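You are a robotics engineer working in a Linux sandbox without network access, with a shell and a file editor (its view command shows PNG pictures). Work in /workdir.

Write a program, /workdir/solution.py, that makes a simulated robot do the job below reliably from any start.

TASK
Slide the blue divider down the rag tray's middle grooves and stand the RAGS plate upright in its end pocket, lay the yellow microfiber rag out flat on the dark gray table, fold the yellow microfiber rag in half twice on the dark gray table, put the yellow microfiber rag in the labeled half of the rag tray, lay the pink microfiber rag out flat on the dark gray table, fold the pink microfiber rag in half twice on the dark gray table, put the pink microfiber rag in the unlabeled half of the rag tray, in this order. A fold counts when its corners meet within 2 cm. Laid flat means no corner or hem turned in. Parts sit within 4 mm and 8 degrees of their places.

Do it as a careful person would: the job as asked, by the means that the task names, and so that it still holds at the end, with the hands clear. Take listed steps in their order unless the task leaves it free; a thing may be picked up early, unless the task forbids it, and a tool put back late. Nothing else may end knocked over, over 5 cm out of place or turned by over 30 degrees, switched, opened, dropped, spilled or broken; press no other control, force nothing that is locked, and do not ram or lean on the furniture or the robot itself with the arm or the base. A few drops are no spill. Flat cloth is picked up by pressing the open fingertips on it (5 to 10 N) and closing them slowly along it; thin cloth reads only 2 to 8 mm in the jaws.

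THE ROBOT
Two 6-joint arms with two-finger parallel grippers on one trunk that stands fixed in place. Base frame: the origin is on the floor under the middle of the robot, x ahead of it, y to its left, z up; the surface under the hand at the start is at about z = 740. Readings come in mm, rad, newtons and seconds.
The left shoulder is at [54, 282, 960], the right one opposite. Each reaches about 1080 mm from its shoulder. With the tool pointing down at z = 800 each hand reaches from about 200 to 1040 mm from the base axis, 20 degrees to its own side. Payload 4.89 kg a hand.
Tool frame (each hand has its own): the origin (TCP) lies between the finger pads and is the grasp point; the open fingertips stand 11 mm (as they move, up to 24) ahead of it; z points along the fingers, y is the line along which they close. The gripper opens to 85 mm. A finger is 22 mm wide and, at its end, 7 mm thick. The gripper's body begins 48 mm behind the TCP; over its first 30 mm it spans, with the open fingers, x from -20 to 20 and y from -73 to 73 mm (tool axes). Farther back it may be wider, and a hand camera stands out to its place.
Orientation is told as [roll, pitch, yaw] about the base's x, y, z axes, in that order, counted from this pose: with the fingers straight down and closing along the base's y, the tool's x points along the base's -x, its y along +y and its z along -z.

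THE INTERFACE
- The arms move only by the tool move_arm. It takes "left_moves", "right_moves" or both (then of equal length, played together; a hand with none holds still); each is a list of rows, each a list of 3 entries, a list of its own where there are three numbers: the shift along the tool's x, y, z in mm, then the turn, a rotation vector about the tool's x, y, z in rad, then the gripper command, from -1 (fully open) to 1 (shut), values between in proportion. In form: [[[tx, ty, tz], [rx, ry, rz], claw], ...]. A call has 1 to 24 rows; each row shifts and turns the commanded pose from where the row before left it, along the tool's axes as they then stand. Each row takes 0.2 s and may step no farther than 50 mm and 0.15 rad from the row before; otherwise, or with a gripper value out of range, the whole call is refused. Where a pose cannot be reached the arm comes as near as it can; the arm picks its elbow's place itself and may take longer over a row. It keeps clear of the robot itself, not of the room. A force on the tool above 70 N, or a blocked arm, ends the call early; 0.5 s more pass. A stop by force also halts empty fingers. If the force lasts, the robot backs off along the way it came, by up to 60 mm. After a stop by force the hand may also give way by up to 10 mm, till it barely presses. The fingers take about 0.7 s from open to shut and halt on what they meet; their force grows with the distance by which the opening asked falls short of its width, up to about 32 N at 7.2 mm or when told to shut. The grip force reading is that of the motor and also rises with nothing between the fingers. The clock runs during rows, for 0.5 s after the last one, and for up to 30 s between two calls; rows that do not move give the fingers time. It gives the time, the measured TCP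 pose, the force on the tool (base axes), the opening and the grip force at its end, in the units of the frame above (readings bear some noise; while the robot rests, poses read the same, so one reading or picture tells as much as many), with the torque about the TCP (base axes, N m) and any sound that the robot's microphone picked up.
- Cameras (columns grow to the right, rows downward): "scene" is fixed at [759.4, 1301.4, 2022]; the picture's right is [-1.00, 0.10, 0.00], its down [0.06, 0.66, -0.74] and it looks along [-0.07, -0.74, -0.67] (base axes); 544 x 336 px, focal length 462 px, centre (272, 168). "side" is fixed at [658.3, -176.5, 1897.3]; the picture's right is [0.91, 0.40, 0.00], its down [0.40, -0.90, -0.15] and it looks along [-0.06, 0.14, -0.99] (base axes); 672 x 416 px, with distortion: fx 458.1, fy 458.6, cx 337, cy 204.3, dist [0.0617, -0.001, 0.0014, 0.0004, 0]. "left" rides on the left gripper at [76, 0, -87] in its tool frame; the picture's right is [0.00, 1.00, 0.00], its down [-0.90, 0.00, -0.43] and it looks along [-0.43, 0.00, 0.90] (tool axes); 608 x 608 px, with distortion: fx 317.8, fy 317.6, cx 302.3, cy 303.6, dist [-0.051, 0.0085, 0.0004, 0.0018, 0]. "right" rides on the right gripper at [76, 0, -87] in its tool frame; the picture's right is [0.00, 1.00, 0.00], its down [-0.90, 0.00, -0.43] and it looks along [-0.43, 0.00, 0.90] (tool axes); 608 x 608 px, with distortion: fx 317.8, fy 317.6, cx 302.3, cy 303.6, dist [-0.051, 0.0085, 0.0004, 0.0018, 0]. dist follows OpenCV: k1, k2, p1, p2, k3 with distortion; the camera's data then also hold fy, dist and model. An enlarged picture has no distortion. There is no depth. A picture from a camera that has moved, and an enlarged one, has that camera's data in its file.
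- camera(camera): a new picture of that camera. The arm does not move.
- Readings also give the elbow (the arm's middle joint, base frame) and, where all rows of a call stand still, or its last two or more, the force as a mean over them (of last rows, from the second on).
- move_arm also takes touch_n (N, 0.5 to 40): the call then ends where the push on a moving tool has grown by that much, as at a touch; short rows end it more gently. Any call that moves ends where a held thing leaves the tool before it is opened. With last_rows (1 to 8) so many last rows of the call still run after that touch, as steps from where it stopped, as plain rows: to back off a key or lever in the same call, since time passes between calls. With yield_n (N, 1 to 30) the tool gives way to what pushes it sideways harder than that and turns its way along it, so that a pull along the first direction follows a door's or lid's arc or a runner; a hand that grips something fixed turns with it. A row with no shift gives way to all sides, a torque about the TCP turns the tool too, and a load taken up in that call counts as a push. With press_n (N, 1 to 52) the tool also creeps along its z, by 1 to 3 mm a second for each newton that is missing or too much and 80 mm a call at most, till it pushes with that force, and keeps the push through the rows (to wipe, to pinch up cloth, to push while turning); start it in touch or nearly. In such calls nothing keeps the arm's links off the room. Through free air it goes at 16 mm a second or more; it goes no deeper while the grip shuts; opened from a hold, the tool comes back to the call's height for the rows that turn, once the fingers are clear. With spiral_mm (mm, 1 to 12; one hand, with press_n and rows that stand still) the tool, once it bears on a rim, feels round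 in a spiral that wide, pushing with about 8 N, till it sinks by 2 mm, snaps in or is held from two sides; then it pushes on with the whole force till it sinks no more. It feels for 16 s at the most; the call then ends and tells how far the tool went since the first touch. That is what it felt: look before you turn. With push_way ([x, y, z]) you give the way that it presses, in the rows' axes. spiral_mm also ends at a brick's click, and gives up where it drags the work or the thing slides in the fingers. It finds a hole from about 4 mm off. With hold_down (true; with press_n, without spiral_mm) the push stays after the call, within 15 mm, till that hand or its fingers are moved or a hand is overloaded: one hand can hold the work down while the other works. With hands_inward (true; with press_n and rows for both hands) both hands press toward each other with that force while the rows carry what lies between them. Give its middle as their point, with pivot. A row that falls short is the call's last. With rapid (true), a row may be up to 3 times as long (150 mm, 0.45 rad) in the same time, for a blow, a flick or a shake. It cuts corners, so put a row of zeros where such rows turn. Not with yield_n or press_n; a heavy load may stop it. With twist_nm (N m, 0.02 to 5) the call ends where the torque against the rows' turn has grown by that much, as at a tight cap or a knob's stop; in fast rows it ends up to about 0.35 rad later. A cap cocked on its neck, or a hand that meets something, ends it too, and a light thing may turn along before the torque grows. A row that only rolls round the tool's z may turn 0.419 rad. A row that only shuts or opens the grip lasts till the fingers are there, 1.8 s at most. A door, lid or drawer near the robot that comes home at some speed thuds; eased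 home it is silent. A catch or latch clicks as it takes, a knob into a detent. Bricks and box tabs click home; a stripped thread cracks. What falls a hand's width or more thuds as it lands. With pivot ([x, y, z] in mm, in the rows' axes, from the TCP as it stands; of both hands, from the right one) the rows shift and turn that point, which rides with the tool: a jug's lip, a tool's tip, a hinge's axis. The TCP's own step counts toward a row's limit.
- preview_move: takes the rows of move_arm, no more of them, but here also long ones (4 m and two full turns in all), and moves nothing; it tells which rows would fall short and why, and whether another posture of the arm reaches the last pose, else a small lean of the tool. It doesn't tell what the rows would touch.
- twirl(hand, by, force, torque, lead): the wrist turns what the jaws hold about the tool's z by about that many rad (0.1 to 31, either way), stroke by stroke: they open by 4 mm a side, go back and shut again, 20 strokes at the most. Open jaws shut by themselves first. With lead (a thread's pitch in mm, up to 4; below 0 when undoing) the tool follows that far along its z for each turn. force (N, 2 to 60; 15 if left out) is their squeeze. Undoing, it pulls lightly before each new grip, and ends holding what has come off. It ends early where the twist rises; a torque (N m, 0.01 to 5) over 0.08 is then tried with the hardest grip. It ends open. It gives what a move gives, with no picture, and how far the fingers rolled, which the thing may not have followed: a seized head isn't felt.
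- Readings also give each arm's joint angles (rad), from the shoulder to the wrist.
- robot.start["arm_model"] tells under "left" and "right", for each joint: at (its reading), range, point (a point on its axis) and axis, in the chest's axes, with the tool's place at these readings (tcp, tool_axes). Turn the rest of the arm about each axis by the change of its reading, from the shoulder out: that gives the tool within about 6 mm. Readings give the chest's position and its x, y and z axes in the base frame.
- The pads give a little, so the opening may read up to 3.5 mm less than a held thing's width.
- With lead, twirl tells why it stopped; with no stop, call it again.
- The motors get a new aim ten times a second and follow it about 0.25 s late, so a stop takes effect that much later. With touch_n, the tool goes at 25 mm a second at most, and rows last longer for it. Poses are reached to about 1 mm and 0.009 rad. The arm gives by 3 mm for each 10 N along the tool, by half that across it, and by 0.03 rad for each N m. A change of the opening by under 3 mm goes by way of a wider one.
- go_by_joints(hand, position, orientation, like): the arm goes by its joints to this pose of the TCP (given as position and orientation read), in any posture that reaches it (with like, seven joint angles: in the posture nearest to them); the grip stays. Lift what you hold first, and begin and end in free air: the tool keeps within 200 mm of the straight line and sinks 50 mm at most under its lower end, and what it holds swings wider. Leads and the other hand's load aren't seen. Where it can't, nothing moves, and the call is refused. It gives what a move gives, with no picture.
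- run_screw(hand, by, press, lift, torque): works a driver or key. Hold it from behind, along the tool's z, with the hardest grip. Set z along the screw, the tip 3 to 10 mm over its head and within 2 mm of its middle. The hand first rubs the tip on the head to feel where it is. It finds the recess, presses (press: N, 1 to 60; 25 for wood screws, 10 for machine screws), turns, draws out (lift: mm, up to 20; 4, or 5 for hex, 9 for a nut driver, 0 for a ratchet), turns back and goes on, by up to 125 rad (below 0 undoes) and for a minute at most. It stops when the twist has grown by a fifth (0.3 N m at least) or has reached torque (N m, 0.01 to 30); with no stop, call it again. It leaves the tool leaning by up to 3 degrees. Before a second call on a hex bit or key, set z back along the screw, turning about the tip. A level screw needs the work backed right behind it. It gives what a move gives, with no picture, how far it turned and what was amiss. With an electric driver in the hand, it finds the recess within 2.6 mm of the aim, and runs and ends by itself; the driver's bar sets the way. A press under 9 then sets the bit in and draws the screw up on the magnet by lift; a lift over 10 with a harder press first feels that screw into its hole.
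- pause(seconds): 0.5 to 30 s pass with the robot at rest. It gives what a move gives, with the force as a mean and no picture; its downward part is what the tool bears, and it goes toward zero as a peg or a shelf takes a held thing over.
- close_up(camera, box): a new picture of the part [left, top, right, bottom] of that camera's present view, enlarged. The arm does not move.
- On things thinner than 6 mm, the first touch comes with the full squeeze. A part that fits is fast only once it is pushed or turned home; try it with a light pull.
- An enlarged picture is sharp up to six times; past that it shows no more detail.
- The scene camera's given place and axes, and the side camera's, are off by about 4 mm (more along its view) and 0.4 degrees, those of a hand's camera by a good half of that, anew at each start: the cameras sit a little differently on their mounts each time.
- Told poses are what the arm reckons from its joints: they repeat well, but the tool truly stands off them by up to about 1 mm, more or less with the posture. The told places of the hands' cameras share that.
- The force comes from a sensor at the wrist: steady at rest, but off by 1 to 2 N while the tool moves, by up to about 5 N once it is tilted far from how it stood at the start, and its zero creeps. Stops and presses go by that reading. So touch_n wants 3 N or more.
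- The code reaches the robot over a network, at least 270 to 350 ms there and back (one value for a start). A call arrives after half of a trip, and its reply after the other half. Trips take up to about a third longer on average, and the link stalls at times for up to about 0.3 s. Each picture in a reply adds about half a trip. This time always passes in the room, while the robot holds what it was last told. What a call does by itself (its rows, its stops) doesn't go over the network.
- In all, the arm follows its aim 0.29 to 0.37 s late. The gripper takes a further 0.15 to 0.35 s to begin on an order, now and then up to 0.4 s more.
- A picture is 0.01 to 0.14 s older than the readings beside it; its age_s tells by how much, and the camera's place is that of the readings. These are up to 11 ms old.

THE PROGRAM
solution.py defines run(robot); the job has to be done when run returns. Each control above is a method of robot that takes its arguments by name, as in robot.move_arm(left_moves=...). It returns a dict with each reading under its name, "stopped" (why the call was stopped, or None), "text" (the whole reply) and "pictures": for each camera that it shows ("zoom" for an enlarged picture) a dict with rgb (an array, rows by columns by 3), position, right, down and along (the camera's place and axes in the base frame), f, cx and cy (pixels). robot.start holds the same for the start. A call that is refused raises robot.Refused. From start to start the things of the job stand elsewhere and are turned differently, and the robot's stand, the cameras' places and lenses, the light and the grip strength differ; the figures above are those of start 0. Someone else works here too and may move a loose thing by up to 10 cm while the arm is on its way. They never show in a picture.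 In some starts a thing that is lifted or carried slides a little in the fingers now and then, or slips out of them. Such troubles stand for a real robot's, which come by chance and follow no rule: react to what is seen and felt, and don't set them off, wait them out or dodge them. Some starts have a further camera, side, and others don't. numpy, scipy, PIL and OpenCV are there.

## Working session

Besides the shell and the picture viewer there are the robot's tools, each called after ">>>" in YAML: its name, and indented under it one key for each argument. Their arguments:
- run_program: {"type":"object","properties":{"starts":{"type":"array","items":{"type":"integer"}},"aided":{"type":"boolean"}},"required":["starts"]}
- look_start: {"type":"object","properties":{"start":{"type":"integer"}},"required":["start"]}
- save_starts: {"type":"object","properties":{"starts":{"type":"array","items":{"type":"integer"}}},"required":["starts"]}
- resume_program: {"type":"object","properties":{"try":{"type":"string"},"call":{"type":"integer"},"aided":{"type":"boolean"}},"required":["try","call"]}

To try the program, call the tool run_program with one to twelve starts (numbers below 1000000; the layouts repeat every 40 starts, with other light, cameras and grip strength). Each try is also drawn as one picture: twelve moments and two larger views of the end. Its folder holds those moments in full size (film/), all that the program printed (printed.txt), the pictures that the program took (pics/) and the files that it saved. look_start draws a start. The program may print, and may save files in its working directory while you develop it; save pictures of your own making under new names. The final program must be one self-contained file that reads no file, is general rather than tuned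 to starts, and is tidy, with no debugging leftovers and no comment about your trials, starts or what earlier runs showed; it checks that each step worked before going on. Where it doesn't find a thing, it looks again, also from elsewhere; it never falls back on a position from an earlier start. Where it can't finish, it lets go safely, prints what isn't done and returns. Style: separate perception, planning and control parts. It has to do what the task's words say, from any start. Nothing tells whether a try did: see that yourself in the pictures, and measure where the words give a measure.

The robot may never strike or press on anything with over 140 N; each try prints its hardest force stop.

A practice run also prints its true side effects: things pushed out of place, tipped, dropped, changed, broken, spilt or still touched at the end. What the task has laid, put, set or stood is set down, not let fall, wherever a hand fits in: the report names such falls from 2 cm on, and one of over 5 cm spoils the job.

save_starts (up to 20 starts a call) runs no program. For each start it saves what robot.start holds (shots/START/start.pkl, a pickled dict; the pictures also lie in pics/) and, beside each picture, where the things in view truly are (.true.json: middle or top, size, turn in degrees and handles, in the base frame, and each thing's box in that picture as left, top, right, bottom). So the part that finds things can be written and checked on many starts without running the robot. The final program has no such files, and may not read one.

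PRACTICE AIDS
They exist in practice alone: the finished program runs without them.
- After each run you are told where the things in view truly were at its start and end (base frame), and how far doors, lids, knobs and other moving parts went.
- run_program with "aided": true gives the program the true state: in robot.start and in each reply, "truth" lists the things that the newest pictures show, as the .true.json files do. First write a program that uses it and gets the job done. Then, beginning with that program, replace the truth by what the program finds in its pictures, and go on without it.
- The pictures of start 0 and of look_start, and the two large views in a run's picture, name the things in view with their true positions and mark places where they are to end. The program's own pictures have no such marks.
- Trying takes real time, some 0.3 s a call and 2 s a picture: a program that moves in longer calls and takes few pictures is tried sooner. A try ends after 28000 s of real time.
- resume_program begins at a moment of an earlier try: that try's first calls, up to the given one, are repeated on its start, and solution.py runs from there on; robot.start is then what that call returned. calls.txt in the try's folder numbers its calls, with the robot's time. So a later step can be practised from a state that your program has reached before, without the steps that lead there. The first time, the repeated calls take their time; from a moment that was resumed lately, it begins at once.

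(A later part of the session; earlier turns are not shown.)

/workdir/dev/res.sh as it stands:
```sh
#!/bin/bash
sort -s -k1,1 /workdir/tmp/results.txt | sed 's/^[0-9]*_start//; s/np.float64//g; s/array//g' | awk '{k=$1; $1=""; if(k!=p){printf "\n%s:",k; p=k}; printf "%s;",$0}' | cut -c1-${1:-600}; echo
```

>>> run_program:
  starts: [1,2,17,18,45,48,91,98,139,124,9,46]
  aided: true

```text
start 1: the program ran to its end; ended at 261 s after 129 calls; force stops 0; side effects: none; picture: runs/041_start1/film.png
truly, at the start (base frame, mm): rag tray middle [753.0, -412.0, 765.0], turned -83.0 degrees; tray divider middle [877.0, -129.0, 775.0], turned -71.0 degrees; label plate middle [836.0, -143.0, 775.0], turned -71.0 degrees; yellow microfiber rag middle [533.0, 157.0, 759.0], its own corners [[533.0, 233.0, 741.0], [498.0, 135.0, 743.0], [546.0, 9.0, 741.0], [589.0, 225.0, 743.0]], 30% lying open; dark gray table top [700.0, -105.0, 740.0], turned -90.0 degrees; labeled half of the rag tray top [662.0, -423.0, 743.0], turned -83.0 degrees; pink microfiber rag middle [757.0, 266.0, 761.0], its own corners [[822.0, 342.0, 741.0], [768.0, 272.0, 741.0], [840.0, 173.0, 741.0], [665.0, 192.0, 745.0]], 26% lying open; unlabeled half of the rag tray top [853.0, -400.0, 743.0], turned -83.0 degrees
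truly, at the end (base frame, mm): rag tray middle [753.0, -412.0, 765.0], turned -83.0 degrees; tray divider middle [877.0, -129.0, 775.0], turned -71.0 degrees; label plate middle [836.0, -143.0, 775.0], turned -71.0 degrees; yellow microfiber rag middle [703.0, -441.0, 755.0], its own corners [[649.0, -495.0, 745.0], [576.0, -394.0, 745.0], [597.0, -362.0, 749.0], [663.0, -518.0, 754.0]], 33% lying open; dark gray table top [700.0, -105.0, 740.0], turned -90.0 degrees; labeled half of the rag tray top [662.0, -423.0, 743.0], turned -83.0 degrees; pink microfiber rag middle [902.0, 266.0, 754.0], its own corners [[950.0, 339.0, 741.0], [918.0, 261.0, 741.0], [951.0, 141.0, 741.0], [803.0, 191.0, 746.0]], 27% lying open; unlabeled half of the rag tray top [853.0, -400.0, 743.0], turned -83.0 degrees; divider holder middle [857.0, -136.0, 754.0], turned -71.0 degrees

start 2: the program ran to its end; ended at 276 s after 130 calls; force stops 0; side effects: none; picture: runs/041_start2/film.png
truly, at the start (base frame, mm): rag tray middle [715.0, -385.0, 765.0], turned -33.0 degrees; tray divider middle [869.0, -21.0, 775.0], turned -83.0 degrees; label plate middle [825.0, -26.0, 775.0], turned -83.0 degrees; yellow microfiber rag middle [539.0, 327.0, 760.0], its own corners [[536.0, 416.0, 741.0], [493.0, 324.0, 741.0], [516.0, 176.0, 741.0], [589.0, 387.0, 742.0]], 30% lying open; dark gray table top [700.0, -5.0, 740.0], turned -90.0 degrees; labeled half of the rag tray top [665.0, -462.0, 743.0], turned -33.0 degrees; pink microfiber rag middle [835.0, 343.0, 762.0], its own corners [[784.0, 451.0, 741.0], [821.0, 342.0, 741.0], [956.0, 310.0, 745.0], [775.0, 317.0, 741.0]], 24% lying open; unlabeled half of the rag tray top [769.0, -300.0, 743.0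], turned -33.0 degrees
truly, at the end (base frame, mm): rag tray middle [715.0, -385.0, 765.0], turned -33.0 degrees; tray divider middle [869.0, -21.0, 775.0], turned -83.0 degrees; label plate middle [825.0, -26.0, 775.0], turned -83.0 degrees; yellow microfiber rag middle [660.0, -458.0, 748.0], its own corners [[565.0, -487.0, 751.0], [569.0, -481.0, 756.0], [573.0, -480.0, 756.0], [567.0, -491.0, 745.0]], 27% lying open; dark gray table top [700.0, -5.0, 740.0], turned -90.0 degrees; labeled half of the rag tray top [665.0, -462.0, 743.0], turned -33.0 degrees; pink microfiber rag middle [835.0, 343.0, 762.0], its own corners [[784.0, 451.0, 741.0], [821.0, 342.0, 741.0], [956.0, 310.0, 745.0], [775.0, 317.0, 741.0]], 24% lying open; unlabeled half of the rag tray top [769.0, -300.0, 743.0], turned -33.0 degrees

start 17: the program ran to its end; ended at 300 s after 144 calls; force stops 0; side effects: none; picture: runs/041_start17/film.png
truly, at the start (base frame, mm): rag tray middle [833.0, -533.0, 765.0], turned 71.0 degrees; tray divider middle [867.0, -131.0, 775.0], turned -119.0 degrees; label plate middle [828.0, -109.0, 775.0], turned -119.0 degrees; yellow microfiber rag middle [621.0, 168.0, 762.0], its own corners [[655.0, 238.0, 741.0], [584.0, 154.0, 748.0], [567.0, 27.0, 741.0], [687.0, 211.0, 742.0]], 28% lying open; dark gray table top [800.0, -155.0, 740.0], turned -90.0 degrees; labeled half of the rag tray top [920.0, -564.0, 743.0], turned 71.0 degrees; pink microfiber rag middle [867.0, 219.0, 761.0], its own corners [[884.0, 325.0, 741.0], [902.0, 228.0, 741.0], [973.0, 164.0, 741.0], [786.0, 169.0, 741.0]], 26% lying open; unlabeled half of the rag tray top [739.0, -500.0, 743.0], turned 71.0 degrees; divider holder middle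 [847.0, -120.0, 754.0], turned -119.0 degrees
truly, at the end (base frame, mm): rag tray middle [833.0, -533.0, 765.0], turned 71.0 degrees; tray divider middle [867.0, -131.0, 775.0], turned -119.0 degrees; label plate middle [828.0, -109.0, 775.0], turned -119.0 degrees; yellow microfiber rag middle [916.0, -567.0, 747.0], its own corners [[824.0, -605.0, 748.0], [827.0, -607.0, 749.0], [832.0, -608.0, 751.0], [826.0, -606.0, 746.0]], 27% lying open; dark gray table top [800.0, -155.0, 740.0], turned -90.0 degrees; labeled half of the rag tray top [920.0, -564.0, 743.0], turned 71.0 degrees; pink microfiber rag middle [978.0, 220.0, 751.0], its own corners [[998.0, 346.0, 741.0], [1023.0, 237.0, 741.0], [1081.0, 164.0, 741.0], [894.0, 133.0, 742.0]], 28% lying open; unlabeled half of the rag tray top [739.0, -500.0, 743.0], turned 71.0 degrees

start 18: the program ran to its end; ended at 428 s after 201 calls; force stops 0; side effects: none; picture: runs/041_start18/film.png
truly, at the start (base frame, mm): rag tray middle [675.0, -332.0, 765.0], turned -159.0 degrees; tray divider middle [831.0, 73.0, 775.0], turned -87.0 degrees; label plate middle [787.0, 70.0, 775.0], turned -87.0 degrees; yellow microfiber rag middle [588.0, 399.0, 759.0], its own corners [[577.0, 474.0, 751.0], [552.0, 379.0, 743.0], [597.0, 249.0, 741.0], [646.0, 467.0, 741.0]], 31% lying open; dark gray table top [750.0, 45.0, 740.0], turned -90.0 degrees; labeled half of the rag tray top [643.0, -246.0, 743.0], turned -159.0 degrees; pink microfiber rag middle [824.0, 365.0, 762.0], its own corners [[890.0, 448.0, 741.0], [831.0, 389.0, 741.0], [873.0, 247.0, 783.0], [758.0, 386.0, 741.0]], 29% lying open; unlabeled half of the rag tray top [711.0, -426.0, 743.0], turned -159.0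 degrees
truly, at the end (base frame, mm): rag tray middle [675.0, -332.0, 765.0], turned -159.0 degrees; tray divider middle [831.0, 73.0, 775.0], turned -87.0 degrees; label plate middle [787.0, 70.0, 775.0], turned -87.0 degrees; yellow microfiber rag middle [640.0, -250.0, 750.0], its own corners [[566.0, -198.0, 751.0], [553.0, -200.0, 758.0], [546.0, -215.0, 747.0], [550.0, -224.0, 745.0]], 27% lying open; dark gray table top [750.0, 45.0, 740.0], turned -90.0 degrees; labeled half of the rag tray top [643.0, -246.0, 743.0], turned -159.0 degrees; pink microfiber rag middle [950.0, 369.0, 758.0], its own corners [[983.0, 470.0, 741.0], [966.0, 387.0, 741.0], [1004.0, 242.0, 781.0], [862.0, 375.0, 741.0]], 32% lying open; unlabeled half of the rag tray top [711.0, -426.0, 743.0], turned -159.0 degrees; divider holder middle [809.0, 71.0, 754.0], turned -87.0 degrees

start 45: the program ran to its end; ended at 325 s after 156 calls; force stops 0; side effects: none; picture: runs/041_start45/film.png
truly, at the start (base frame, mm): rag tray middle [577.0, -434.0, 765.0], turned -10.0 degrees; tray divider middle [821.0, -219.0, 775.0], turned -91.0 degrees; label plate middle [777.0, -218.0, 775.0], turned -91.0 degrees; yellow microfiber rag middle [505.0, 171.0, 756.0], its own corners [[546.0, 241.0, 741.0], [463.0, 176.0, 763.0], [439.0, 50.0, 743.0], [585.0, 208.0, 742.0]], 29% lying open; dark gray table top [700.0, -155.0, 740.0], turned -90.0 degrees; labeled half of the rag tray top [562.0, -524.0, 743.0], turned -10.0 degrees; pink microfiber rag middle [788.0, 116.0, 763.0], its own corners [[846.0, 201.0, 741.0], [790.0, 142.0, 741.0], [868.0, 11.0, 754.0], [722.0, 134.0, 741.0]], 30% lying open; unlabeled half of the rag tray top [594.0, -335.0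, 743.0], turned -10.0 degrees; divider holder middle [799.0, -219.0, 754.0], turned -91.0 degrees
truly, at the end (base frame, mm): rag tray middle [577.0, -434.0, 765.0], turned -10.0 degrees; tray divider middle [821.0, -219.0, 775.0], turned -91.0 degrees; label plate middle [777.0, -218.0, 775.0], turned -91.0 degrees; yellow microfiber rag middle [551.0, 704.0, 763.0], its own corners [[483.0, 750.0, 741.0], [558.0, 670.0, 741.0], [523.0, 607.0, 745.0], [627.0, 735.0, 741.0]], 21% lying open; dark gray table top [700.0, -155.0, 740.0], turned -90.0 degrees; labeled half of the rag tray top [562.0, -524.0, 743.0], turned -10.0 degrees; pink microfiber rag middle [591.0, -335.0, 750.0], its own corners [[507.0, -400.0, 748.0], [518.0, -400.0, 750.0], [521.0, -388.0, 745.0], [513.0, -378.0, 750.0]], 26% lying open; unlabeled half of the rag tray top [594.0, -335.0, 743.0], turned -10.0 degrees; divider holder middle [799.0, -219.0, 754.0], turned -91.0 degrees

start 48: the program ran to its end; ended at 581 s after 259 calls; force stops 0; side effects: none; picture: runs/041_start48/film.png
truly, at the start (base frame, mm): rag tray middle [769.0, -401.0, 765.0], turned -98.0 degrees; tray divider middle [829.0, -33.0, 775.0], turned -110.0 degrees; label plate middle [787.0, -18.0, 775.0], turned -110.0 degrees; yellow microfiber rag middle [686.0, 245.0, 761.0], its own corners [[711.0, 330.0, 741.0], [652.0, 240.0, 747.0], [613.0, 119.0, 741.0], [762.0, 282.0, 742.0]], 30% lying open; dark gray table top [800.0, -55.0, 740.0], turned -90.0 degrees; labeled half of the rag tray top [679.0, -389.0, 743.0], turned -98.0 degrees; pink microfiber rag middle [926.0, 251.0, 761.0], its own corners [[928.0, 360.0, 741.0], [925.0, 275.0, 741.0], [1038.0, 178.0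, 741.0], [832.0, 189.0, 743.0]], 28% lying open; unlabeled half of the rag tray top [869.0, -415.0, 743.0], turned -98.0 degrees; divider holder middle [808.0, -25.0, 754.0], turned -110.0 degrees
truly, at the end (base frame, mm): rag tray middle [769.0, -401.0, 765.0], turned -98.0 degrees; tray divider middle [829.0, -33.0, 775.0], turned -110.0 degrees; label plate middle [787.0, -18.0, 775.0], turned -110.0 degrees; yellow microfiber rag middle [639.0, 785.0, 764.0], its own corners [[672.0, 859.0, 741.0], [650.0, 763.0, 741.0], [623.0, 732.0, 741.0], [710.0, 790.0, 741.0]], 19% lying open; dark gray table top [800.0, -55.0, 740.0], turned -90.0 degrees; labeled half of the rag tray top [679.0, -389.0, 743.0], turned -98.0 degrees; pink microfiber rag middle [743.0, 253.0, 743.0], its own corners [[628.0, 431.0, 749.0], [635.0, 164.0, 741.0], [924.0, 139.0, 742.0], [678.0, 171.0, 752.0]], 53% lying open; unlabeled half of the rag tray top [869.0, -415.0, 743.0], turned -98.0 degrees; divider holder middle [808.0, -25.0, 754.0], turned -110.0 degrees

start 91: the program ran to its end; ended at 113 s after 53 calls; force stops 0; side effects: yellow rag is still touched; picture: runs/041_start91/film.png
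truly, at the start (base frame, mm): rag tray middle [617.0, -420.0, 765.0], turned 71.0 degrees; tray divider middle [739.0, -38.0, 775.0], turned -89.0 degrees; label plate middle [695.0, -38.0, 775.0], turned -89.0 degrees; yellow microfiber rag middle [460.0, 293.0, 761.0], its own corners [[497.0, 359.0, 741.0], [416.0, 307.0, 741.0], [405.0, 154.0, 741.0], [534.0, 340.0, 741.0]], 29% lying open; dark gray table top [650.0, -55.0, 740.0], turned -90.0 degrees; labeled half of the rag tray top [703.0, -449.0, 743.0], turned 71.0 degrees; pink microfiber rag middle [716.0, 227.0, 764.0], its own corners [[681.0, 354.0, 741.0], [710.0, 241.0, 741.0], [831.0, 200.0, 741.0], [670.0, 201.0, 741.0]], 24% lying open; unlabeled half of the rag tray top [522.0, -387.0, 743.0], turned 71.0 degrees; divider holder middle [717.0, -38.0, 754.0], turned -89.0 degrees
truly, at the end (base frame, mm): rag tray middle [617.0, -420.0, 765.0], turned 71.0 degrees; tray divider middle [739.0, -38.0, 775.0], turned -89.0 degrees; label plate middle [695.0, -38.0, 775.0], turned -89.0 degrees; yellow microfiber rag middle [474.0, 330.0, 742.0], its own corners [[572.0, 263.0, 741.0], [618.0, 471.0, 744.0], [327.0, 476.0, 738.0], [334.0, 186.0, 728.0]], 92% lying open; dark gray table top [650.0, -55.0, 740.0], turned -90.0 degrees; labeled half of the rag tray top [703.0, -449.0, 743.0], turned 71.0 degrees; pink microfiber rag middle [789.0, 225.0, 753.0], its own corners [[717.0, 339.0, 741.0], [727.0, 241.0, 741.0], [935.0, 205.0, 741.0], [767.0, 178.0, 742.0]], 28% lying open; unlabeled half of the rag tray top [522.0, -387.0, 743.0], turned 71.0 degrees

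start 98: the program ran to its end; ended at 365 s after 169 calls; force stops 0; side effects: none; picture: runs/041_start98/film.png
truly, at the start (base frame, mm): rag tray middle [675.0, -332.0, 765.0], turned -159.0 degrees; tray divider middle [831.0, 73.0, 775.0], turned -87.0 degrees; label plate middle [787.0, 70.0, 775.0], turned -87.0 degrees; yellow microfiber rag middle [588.0, 399.0, 759.0], its own corners [[577.0, 474.0, 751.0], [552.0, 379.0, 743.0], [597.0, 249.0, 741.0], [646.0, 467.0, 741.0]], 31% lying open; dark gray table top [750.0, 45.0, 740.0], turned -90.0 degrees; labeled half of the rag tray top [643.0, -246.0, 743.0], turned -159.0 degrees; pink microfiber rag middle [824.0, 365.0, 762.0], its own corners [[890.0, 448.0, 741.0], [831.0, 389.0, 741.0], [873.0, 247.0, 783.0], [758.0, 386.0, 741.0]], 29% lying open; unlabeled half of the rag tray top [711.0, -426.0, 743.0], turned -159.0 degrees; divider holder middle [809.0, 71.0, 754.0], turned -87.0 degrees
truly, at the end (base frame, mm): rag tray middle [675.0, -332.0, 765.0], turned -159.0 degrees; tray divider middle [831.0, 73.0, 775.0], turned -87.0 degrees; label plate middle [787.0, 70.0, 775.0], turned -87.0 degrees; yellow microfiber rag middle [642.0, -252.0, 748.0], its own corners [[556.0, -208.0, 745.0], [556.0, -199.0, 749.0], [558.0, -202.0, 754.0], [553.0, -217.0, 745.0]], 27% lying open; dark gray table top [750.0, 45.0, 740.0], turned -90.0 degrees; labeled half of the rag tray top [643.0, -246.0, 743.0], turned -159.0 degrees; pink microfiber rag middle [951.0, 371.0, 757.0], its own corners [[959.0, 450.0, 741.0], [966.0, 389.0, 741.0], [1008.0, 247.0, 781.0], [864.0, 372.0, 741.0]], 32% lying open; unlabeled half of the rag tray top [711.0, -426.0, 743.0],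 turned -159.0 degrees; divider holder middle [809.0, 71.0, 754.0], turned -87.0 degrees

start 139: the program ran to its end; ended at 361 s after 161 calls; force stops 0; side effects: none; picture: runs/041_start139/film.png
truly, at the start (base frame, mm): rag tray middle [677.0, -337.0, 765.0], turned -62.0 degrees; tray divider middle [796.0, 2.0, 775.0], turned -77.0 degrees; label plate middle [753.0, -7.0, 775.0], turned -77.0 degrees; yellow microfiber rag middle [541.0, 208.0, 758.0], its own corners [[501.0, 294.0, 741.0], [489.0, 183.0, 741.0], [553.0, 127.0, 754.0], [575.0, 282.0, 741.0]], 30% lying open; dark gray table top [700.0, -55.0, 740.0], turned -90.0 degrees; labeled half of the rag tray top [596.0, -380.0, 743.0], turned -62.0 degrees; pink microfiber rag middle [802.0, 241.0, 757.0], its own corners [[865.0, 349.0, 741.0], [816.0, 267.0, 741.0], [868.0, 129.0, 775.0], [673.0, 261.0, 742.0]], 34% lying open; unlabeled half of the rag tray top [765.0, -289.0, 743.0], turned -62.0 degrees; divider holder middle [774.0, -3.0, 754.0], turned -77.0 degrees
truly, at the end (base frame, mm): rag tray middle [677.0, -337.0, 765.0], turned -62.0 degrees; tray divider middle [796.0, 2.0, 775.0], turned -77.0 degrees; label plate middle [753.0, -7.0, 775.0], turned -77.0 degrees; yellow microfiber rag middle [542.0, 791.0, 759.0], its own corners [[506.0, 846.0, 741.0], [501.0, 764.0, 741.0], [559.0, 770.0, 741.0], [599.0, 853.0, 744.0]], 24% lying open; dark gray table top [700.0, -55.0, 740.0], turned -90.0 degrees; labeled half of the rag tray top [596.0, -380.0, 743.0], turned -62.0 degrees; pink microfiber rag middle [764.0, -289.0, 748.0], its own corners [[665.0, -259.0, 748.0], [671.0, -266.0, 746.0], [674.0, -261.0, 745.0], [677.0, -268.0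, 752.0]], 27% lying open; unlabeled half of the rag tray top [765.0, -289.0, 743.0], turned -62.0 degrees; divider holder middle [774.0, -3.0, 754.0], turned -77.0 degrees

start 124: the program ran to its end; ended at 203 s after 98 calls; force stops 0; side effects: none; picture: runs/041_start124/film.png
truly, at the start (base frame, mm): rag tray middle [746.0, -334.0, 765.0], turned 108.0 degrees; tray divider middle [850.0, -38.0, 775.0], turned -55.0 degrees; label plate middle [814.0, -63.0, 775.0], turned -55.0 degrees; yellow microfiber rag middle [589.0, 303.0, 757.0], its own corners [[563.0, 397.0, 741.0], [544.0, 294.0, 741.0], [637.0, 156.0, 741.0], [626.0, 370.0, 743.0]], 33% lying open; dark gray table top [750.0, -5.0, 740.0], turned -90.0 degrees; labeled half of the rag tray top [833.0, -306.0, 743.0], turned 108.0 degrees; pink microfiber rag middle [841.0, 272.0, 763.0], its own corners [[866.0, 374.0, 741.0], [850.0, 279.0, 741.0], [960.0, 200.0, 741.0], [782.0, 244.0, 741.0]], 29% lying open; unlabeled half of the rag tray top [651.0, -366.0, 743.0], turned 108.0 degrees; divider holder middle [832.0, -50.0, 754.0], turned -55.0 degrees
truly, at the end (base frame, mm): rag tray middle [746.0, -334.0, 765.0], turned 108.0 degrees; tray divider middle [850.0, -38.0, 775.0], turned -55.0 degrees; label plate middle [814.0, -63.0, 775.0], turned -55.0 degrees; yellow microfiber rag middle [613.0, 838.0, 760.0], its own corners [[602.0, 869.0, 741.0], [547.0, 817.0, 741.0], [668.0, 823.0, 741.0], [677.0, 894.0, 742.0]], 25% lying open; dark gray table top [750.0, -5.0, 740.0], turned -90.0 degrees; labeled half of the rag tray top [833.0, -306.0, 743.0], turned 108.0 degrees; pink microfiber rag middle [637.0, 206.0, 742.0], its own corners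 [[779.0, 354.0, 741.0], [491.0, 349.0, 741.0], [491.0, 55.0, 741.0], [778.0, 72.0, 741.0]], 98% lying open; unlabeled half of the rag tray top [651.0, -366.0, 743.0], turned 108.0 degrees; divider holder middle [832.0, -50.0, 754.0], turned -55.0 degrees

start 9: the program ran to its end; ended at 357 s after 167 calls; force stops 0; side effects: none; picture: runs/041_start9/film.png
truly, at the start (base frame, mm): rag tray middle [669.0, -468.0, 765.0], turned -10.0 degrees; tray divider middle [738.0, -119.0, 775.0], turned -75.0 degrees; label plate middle [695.0, -131.0, 775.0], turned -75.0 degrees; yellow microfiber rag middle [529.0, 298.0, 756.0], its own corners [[520.0, 374.0, 741.0], [487.0, 282.0, 741.0], [580.0, 147.0, 741.0], [563.0, 379.0, 742.0]], 33% lying open; dark gray table top [650.0, -55.0, 740.0], turned -90.0 degrees; labeled half of the rag tray top [654.0, -558.0, 743.0], turned -10.0 degrees; pink microfiber rag middle [746.0, 198.0, 762.0], its own corners [[785.0, 298.0, 741.0], [743.0, 197.0, 741.0], [828.0, 130.0, 741.0], [640.0, 183.0, 743.0]], 26% lying open; unlabeled half of the rag tray top [685.0, -369.0, 743.0], turned -10.0 degrees; divider holder middle [717.0, -125.0, 754.0], turned -75.0 degrees
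truly, at the end (base frame, mm): rag tray middle [669.0, -468.0, 765.0], turned -10.0 degrees; tray divider middle [738.0, -119.0, 775.0], turned -75.0 degrees; label plate middle [695.0, -131.0, 775.0], turned -75.0 degrees; yellow microfiber rag middle [660.0, -563.0, 752.0], its own corners [[574.0, -602.0, 745.0], [713.0, -523.0, 760.0], [568.0, -611.0, 754.0], [567.0, -611.0, 749.0]], 27% lying open; dark gray table top [650.0, -55.0, 740.0], turned -90.0 degrees; labeled half of the rag tray top [654.0, -558.0, 743.0], turned -10.0 degrees; pink microfiber rag middle [850.0, 197.0, 755.0], its own corners [[876.0, 322.0, 741.0], [848.0, 195.0, 741.0], [932.0, 124.0, 744.0], [736.0, 181.0, 743.0]], 29% lying open; unlabeled half of the rag tray top [685.0, -369.0, 743.0], turned -10.0 degrees

start 46: the program ran to its end; ended at 584 s after 264 calls; force stops 0; side effects: none; picture: runs/041_start46/film.png
truly, at the start (base frame, mm): rag tray middle [792.0, -442.0, 765.0], turned -18.0 degrees; tray divider middle [850.0, -96.0, 775.0], turned -122.0 degrees; label plate middle [813.0, -73.0, 775.0], turned -122.0 degrees; yellow microfiber rag middle [725.0, 274.0, 767.0], its own corners [[769.0, 344.0, 741.0], [685.0, 264.0, 746.0], [668.0, 153.0, 741.0], [768.0, 310.0, 741.0]], 26% lying open; dark gray table top [850.0, -55.0, 740.0], turned -90.0 degrees; labeled half of the rag tray top [764.0, -529.0, 743.0], turned -18.0 degrees; pink microfiber rag middle [923.0, 236.0, 764.0], its own corners [[948.0, 333.0, 741.0], [936.0, 232.0, 741.0], [1002.0, 152.0, 741.0], [837.0, 180.0, 743.0]], 23% lying open; unlabeled half of the rag tray top [822.0, -346.0, 743.0], turned -18.0 degrees; divider holder middle [832.0, -84.0,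 754.0], turned -122.0 degrees
truly, at the end (base frame, mm): rag tray middle [792.0, -442.0, 765.0], turned -18.0 degrees; tray divider middle [850.0, -96.0, 775.0], turned -122.0 degrees; label plate middle [813.0, -73.0, 775.0], turned -122.0 degrees; yellow microfiber rag middle [703.0, 779.0, 759.0], its own corners [[722.0, 837.0, 741.0], [623.0, 789.0, 741.0], [720.0, 795.0, 743.0], [807.0, 787.0, 742.0]], 26% lying open; dark gray table top [850.0, -55.0, 740.0], turned -90.0 degrees; labeled half of the rag tray top [764.0, -529.0, 743.0], turned -18.0 degrees; pink microfiber rag middle [678.0, 148.0, 743.0], its own corners [[868.0, 58.0, 755.0], [609.0, 45.0, 745.0], [568.0, 332.0, 741.0], [573.0, 52.0, 741.0]], 51% lying open; unlabeled half of the rag tray top [822.0, -346.0, 743.0], turned -18.0 degrees; divider holder middle [832.0, -84.0, 754.0], turned -122.0 degrees
```

```bash
cd /workdir; dev/res.sh 500
```

```text
1: flat [1. 1. 1. 1.] 124.6; F1 [[5,-10,2],[19,-6,4]]; fold_Y [[21,-35,0],[-22,-3,0],[-12,2,1]] xy53/53; tray_Y [[-73,101,0],[-52,133,4],[14,-23,9]] xy169/169;
124: TROUBLE the rag's corner is out of reach;
139: flat [1. 1. 1. 1.] 169.0; F1 [[11,2,15],[-11,-5,0]]; fold_P [[0,9,2],[10,10,3],[-1,2,6]] xy14/14; tray_P [[-3,-5,1],[-9,2,3],[3,-7,7]] xy15/15;
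17: flat [3. 1. 1. 1.] 131.8; F1 [[-1,-4,4],[4,-4,1]]; fold_Y [[4,-1,2],[0,0,4],[-3,0,5]] xy7/7; tray_Y [[-2,1,2],[1,-1,3],[6,-2,5]] xy8/9;
18: flat [16. 16. 7. 4.] 256.5; F1 [[4,-9,4],[-13,9,8]]; fold_Y [[8,6,1],[27,-15,6],[26,-1,12]] xy30/31; tray_Y [[-4,9,2],[16,26,6],[3,24,13]] xy30/31;
2: flat [ 1. 18. 1. 1.] 137.1; F1 [[0,-6,6],[-6,3,0]]; fold_Y [[5,-1,5],[5,-3,9],[2,-7,10]] xy7/12; tray_Y [[-2,4,6],[2,10,11],[6,11,11]] xy12/16;
45: flat [ 1. 1. 2. 18.] 159.8; F1 [[13,1,13],[14,2,1]]; fold_P [[-15,-18,0],[-15,-4,1],[-1,-23,2]] xy23/23; tray_P [[-14,-12,3],[-3,-12,5],[-8,10,5]] xy22/22;
46: TROUBLE the rag does not come to lie flat;
48: TROUBLE the rag does not come to lie flat;
9: flat [2. 1. 9. 1.] 202.1; F1 [[7,-1,17],[25,-3,11]]; fold_Y [[-1,20,8],[-107,-111,10],[1,21,10]] xy170/170; tray_Y [[-7,-9,4],[-6,-9,9],[139,79,15]] xy170/170;
91: TROUBLE right hand out of reach, approached as far as the arm can: row 6 (row 6: the arm would meet the other arm; short by 1.0 mm and 0.087 rad);
98: flat [ 1. 1. 10. 1.] 189.5; F1 [[-4,-11,5],[4,-6,6]]; fold_Y [[9,-6,1],[19,-8,4],[18,-8,8]] xy20/21; tray_Y [[-3,-9,0],[0,9,4],[2,6,9]] xy18/18;
```

```bash
cd /workdir; python3 dev/hv.py 6 200 runs/041_start48/*layflat*.pkl; grep -E "^(draw|flat\?|span)" runs/041_start48/log.txt | cut -c1-120 | paste -sd' ' | cut -c1-3000
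```

```text
flat? [195.9 123.  158.7 226.5] [26.5 18.4 55.6  3.2] 0.288 0.6 draw 2.83 239 [201.9  -6.4] 46 -1.54 False False flat? [326.5  93.3 177.6 172.9] [41.4 27.4  9.8  8.3] 0.299 0.57 draw 3.37 277 [  56.3 -206. ] 71 -0.27 False True flat? [191.5 289.2 191.5 289.2] [ 32.4 111.6  15.6   4.6] 0.397 0.66 draw 3.31 292 [  10.3 -287.4] 17 -0.04 True True flat? [291.2 185.1 291.2 185.1] [ 18.7   3.3 122.   39.6] 0.399 0.56 draw 2.75 300 [284.8  48.2] 18 -1.74 False False flat? [185.  288.3 185.  288.3] [  2.3 119.5  33.   14.5] 0.403 0.55 draw 2.93 293 [   4.9 -284.2] 13 -0.02 False True flat? [192.5 290.5 192.5 290.5] [  3.9 127.7  36.4  14.7] 0.41 0.57 draw 3.07 295 [  -7.6 -286.3] 14 0.03 True True span 248 flat? [202.8 381.  202.8 381. ] [ 11.5 141.4 120.3   1. ] 0.489 0.59 draw 2.53 268 [-258.1  -25.6] 21 1.47 False False flat? [421.5 282.8  39.4 247.8] [26.1 31.8  1.7  1.3] 0.485 0.57 draw 2.49 265 [  -7.7 -256.7] 20 0.03 False True flat? [205.  401.9 205.  401.9] [138.5  11.7  13.7 135.1] 0.513 0.6 draw 2.59 256 [  50.3 -247.5] 16 -0.2 False True flat? [417.1 281.   46.1 246.1] [ 3.1 40.   1.6  2.3] 0.504 0.6 draw 2.98 290 [-281.5  -18.9] 17 1.5 False False flat? [158.2 380.6 158.2 380.6] [101.8  11.5  63.6  53.8] 0.428 0.55 draw 3.21 290 [ -13.6 -281.8] 16 0.05 False True flat? [210.  407.5 210.  407.5] [140.8   5.   15.6 140.9] 0.521 0.61 draw 3.28 295 [   2.2 -289.6] 9 -0.01 True True span 241 flat? [207.  411.2 207.  411.2] [  6.3 139.8 139.4  18.3] 0.515 0.58 draw 2.96 287 [-19.2 284.6] 3 3.07 False False flat? [286.8 120.6 298.3 298.4] [ 3.9 83.5  0.1 22.5] 0.476 0.61 draw 3.2 291 [ -40.8 -281.2] 15 0.14 False True flat? [424.5   4.2 280.8 324.8] [34.3  0.4  0.   4. ] 0.52 0.59 draw 3.25 289 [  -2.2 -286.2] 5 0.01 True True span 240 flat? [180.6 325.6 218.6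 385.6] [  4.4  60.3 147.8   4.9] 0.505 0.56 draw 2.38 283 [-269.    80.2] 5 1.86 False False flat? [ 62.5 429.8 332.2 287.1] [50.6  1.7 41.1  5.3] 0.513 0.61 draw 3.3 295 [-289.9    2.1] 9 1.58 False False flat? [207.2 280.3 152.8 273.4] [ 2.5 11.3 16.  16.2] 0.425 0.54 draw 3.3 295 [ -18.  -288.7] 11 0.06 False True flat? [280.5  18.9 437.5 323.4] [ 1.1  4.2 22.1 34.8] 0.517 0.59 draw 3.32 291 [  -1.3 -285.9] 7 0.0 True True span 241 flat? [  5.8 280.2 317.1 433.3] [11.3  6.8  2.4 27.5] 0.508 0.58 draw 2.21 276 [270.5  41.9] 9 -1.72 False False
```

View /workdir/v/a.png

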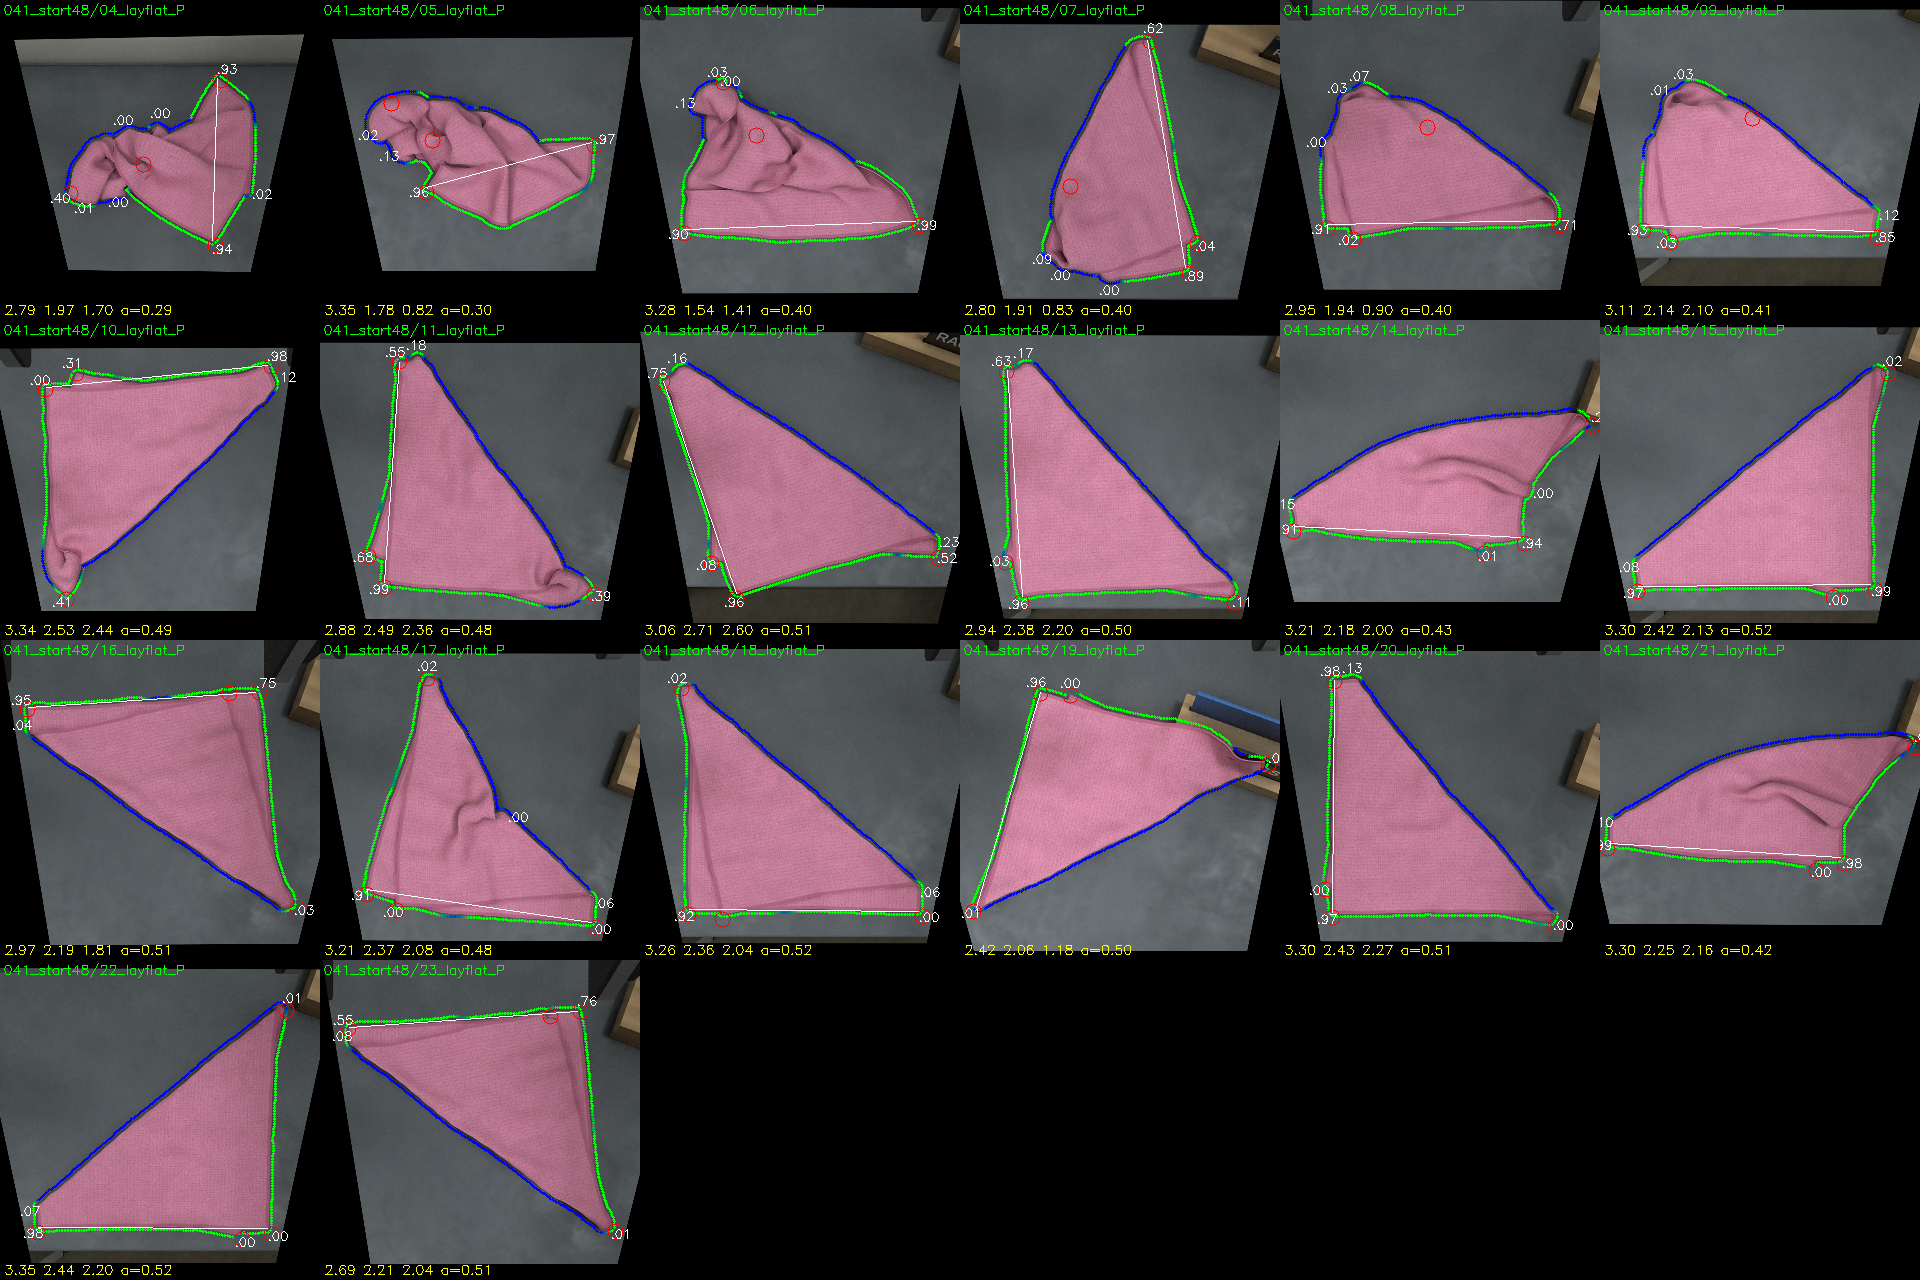

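```bash
cd /workdir; sed -n '/06_layflat/,/07_layflat/p' runs/041_start48/log.txt | cut -c1-250; echo; tail -22 runs/041_start91/log.txt | cut -c1-250; echo; for n in 1 2 9 17 18 45 46 48 91 98 124 139; do echo -n "$n: "; grep -E "clamp:.* n=(1[5-9]|2)" runs/041_start$n/log.txt | grep -oE "(w[0-9.]+|stopped.*)" | cut -c1-70| paste -sd' '; done
```

```text
TOP 48 06_layflat_P 0.4 788 [[779,366,741],[712,325,741],[599,125,753],[589,414,744]] sides [195, 78, 230, 289] max 301
flat? [191.5 289.2 191.5 289.2] [ 32.4 111.6  15.6   4.6] 0.397 0.66
draw 3.31 292 [  10.3 -287.4] 17 -0.04 True True
clamps [503.43, 387.0, 25.0, -1.57, 0.0, 0.65, -0.2] [503.43, 153.0, 25.0, 1.57, 0.0, 0.7, 0.3]
[124.7 #56] drag:1175 n=10 l [621, 385, 840] F[0.2, -0.3, 0.8] w0.0 r [625, 160, 837] F[0.1, -0.5, 0.2] w0.0
[126.1 #57] drag:1176 n=2 l [622, 386, 770] F[-0.2, -0.6, 1.2] w0.0 r [628, 159, 771] F[0.5, 0.1, 0.5] w0.0
[128.1 #58] drag:1177 n=5 press_n l [622, 385, 766] F[0.7, 0.6, 5.4] w0.0 r [627, 160, 765] F[1.7, -0.6, 7.4] w0.0
[130.5 #59] drag:1179 n=7 press_n l [515, 390, 766] F[0.6, -0.7, 5.0] w0.0 r [515, 151, 765] F[2.0, -0.1, 6.1] w0.0
[131.9 #60] clamp_in_turn:1554 n=2 press_n hold_down l [515, 390, 766] F[0.9, -0.1, 7.2] w0.0
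[133.3 #61] clamp_in_turn:1555 n=2 r [513, 150, 812] F[0.2, 0.1, -0.1] w0.0
[135.9 #62] clamp:1542 n=8 r [488, 154, 805] F[-0.1, -3.6, -0.6] w84.7
[140.7 #63] clamp:1543 n=19 r [488, 153, 764] F[-0.1, -3.3, -0.1] w1.5
[142.1 #64] clamp_in_turn:1560 n=2 l [514, 389, 813] F[-0.2, -0.3, 0.3] w0.0
[144.8 #65] clamp:1542 n=8 l [489, 387, 806] F[1.3, 1.7, 1.0] w84.7
[149.6 #66] clamp:1543 n=19 l [489, 387, 763] F[2.4, 2.1, 1.1] w0.0
[153.0 #67] clamp:1545 n=12 l [489, 386, 803] F[1.4, 1.6, 0.5] w84.4
[155.6 #68] clamp_in_turn:1562 n=8 l [480, 430, 1001] F[-0.1, 0.2, 0.4] w84.4
[158.7 #69] spread:1584 n=10 r [555, 159, 1083] F[0.3, -0.6, -0.7] w1.5
[163.2 #70] spread:1588 n=18 r [787, 159, 777] F[-0.5, -1.8, -0.4] w1.5
[166.4 #71] spread:1589 n=10 r [833, 146, 834] F[-0.2, -1.5, -0.3] w26.2
[169.8 #72] view:1463 n=11 l [666, 270, 1045] F[0.0, -0.7, 0.6] w84.4 r [478, -429, 999] F[0.5, -0.1, 0.2] w85.1
[172.3 #74] view:1463 n=4 l [681, 185, 1045] F[-0.4, -0.1, 1.0] w84.4 r [480, -431, 1000] F[0.4, 0.0, 0.0] w85.1
TOP 48 07_layflat_P 0.42 781 [[649,245,741],[541,97,741],[831,146,742],[578,87,744]] sides [173, 183, 294, 259] max 294

[81.1 #36] view:1463 n=5 l [606, 318, 1046] F[-0.1, 0.4, 0.0] w83.2 r [480, -430, 1001] F[0.8, -0.2, -0.1] w85.1
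TOP 91 04_layflat_Y 0.28 798 [[665,369,741],[595,411,751],[568,455,741],[583,246,741]] sides [147, 82, 52, 209] max 209
flat? [251.1 156.  119.8 165.5] [12.6 40.1  1.2 28.6] 0.281 0.65
draw 3.17 250 [  15.  -205.7] 61 -0.07 False True
[86.1 #39] drag:1175 n=11 l [568, 425, 840] F[0.2, 0.1, 0.4] w0.0 r [581, 273, 838] F[0.5, -0.6, 0.0] w0.0
[87.5 #40] drag:1176 n=2 l [567, 426, 770] F[0.0, 0.2, 0.5] w0.0 r [586, 274, 770] F[0.3, -0.3, 0.8] w0.0
[89.5 #41] drag:1177 n=5 press_n l [567, 426, 765] F[-0.2, -0.1, 2.9] w0.0 r [586, 273, 765] F[-0.6, -0.7, 7.7] w0.0
[92.5 #42] drag:1179 n=10 press_n l [452, 455, 765] F[1.6, -0.7, 6.0] w0.0 r [452, 205, 765] F[2.3, -0.1, 5.4] w0.0
[93.9 #43] rub:1184 n=2 l [452, 455, 833] F[-0.1, 0.3, -0.5] w0.0 r [451, 205, 832] F[0.2, -0.4, -0.1] w0.0
[96.9 #44] view:1463 n=10 l [518, 330, 1046] F[-0.1, 0.1, -0.2] w85.1 r [480, -430, 1001] F[1.2, 0.7, 0.4] w85.1
TOP 91 05_layflat_Y 0.61 786 [[613,328,741],[649,425,769],[434,478,741],[438,185,741]] sides [225, 107, 223, 293] max 320
flat? [248.1 136.6 286.3 325.6] [26.8  6.4 20.7 14.9] 0.625 0.69
draw 3.36 293 [   3.1 -290.2] 14 -0.01 True True
clamps [354.73, 447.0, 25.0, 1.57, 0.8, 0.7, -0.2] [354.73, 213.0, 25.0, 1.57, 0.0, 0.7, -0.2]
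[101.8 #47] drag:1175 n=10 l [469, 447, 840] F[0.5, 0.0, 0.5] w0.0 r [471, 214, 838] F[0.4, -0.7, 0.1] w0.0
[103.2 #48] drag:1176 n=2 l [471, 448, 770] F[0.2, 0.0, 0.9] w0.0 r [472, 215, 770] F[0.3, -0.1, 0.9] w0.0
[105.2 #49] drag:1177 n=5 press_n l [470, 448, 766] F[0.2, -0.1, 1.7] w0.0 r [472, 215, 765] F[0.0, 0.5, 7.5] w0.0
[107.4 #50] drag:1179 n=6 press_n l [366, 450, 765] F[1.6, -0.5, 5.4] w0.0 r [366, 211, 765] F[2.7, -0.4, 6.7] w0.0
[108.8 #51] clamp_in_turn:1554 n=2 press_n hold_down l [366, 450, 765] F[1.4, 1.4, 5.5] w0.0
[110.2 #52] clamp_in_turn:1555 n=2 r [365, 210, 812] F[0.8, -0.2, -0.4] w0.0
[112.5 #53] clamp:1542 n=8 r [345, 212, 831] F[0.3, -1.2, 0.2] w70.4 right hand out of reach, approached as far as the arm can: row 6 (row 6: the arm would meet the other arm; short by 1.0 mm and 0.087 rad)
TROUBLE right hand out of reach, approached as far as the arm can: row 6 (row 6: the arm would meet the other arm; short by 1.0 mm and 0.087 rad)

1: w1.7 w1.7 w2.0 w2.0 w2.8 w2.5 w2.5
2: w1.6 w1.6 w1.6 w1.6 w2.4 w2.9 w4.3
9: w4.2 w2.3 w1.5 w1.9 w2.7 w2.7 w2.7 w1.5 w3.0
17: w1.6 w1.6 w2.1 w2.1 w2.3 w2.9 w7.3
18: w1.7 w3.1 w1.7 w2.5 w1.7 w1.7 w2.5 w2.8 w3.9
45: w1.7 w1.7 w2.0 w1.7 w2.6 w2.3 w4.0
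46: w1.5 w0.0 w4.4 w2.1 w2.9 w3.6 w2.9 w2.5 w2.9 w2.5 w2.5 w2.5
48: w1.5 w0.0 w2.3 w2.3 w2.3 w1.5 w1.5 w2.3 w2.3 w1.5
91: 
98: w2.0 w4.0 w2.0 w2.0 w2.9 w3.3 w4.8
124: w3.2 w3.7
139: w2.1 w2.1 w2.1 w2.1 w2.8 w2.8 w7.7
```

```bash
cd /workdir; python3 dev/hv.py 7 200 runs/041_start46/*layflat*.pkl; python3 -c "
import cv2; a=cv2.imread('v/a.png'); cv2.imwrite('v/a.png',cv2.resize(a,None,fx=.7,fy=.7,interpolation=cv2.INTER_AREA))"
```

```text
(no output)
```

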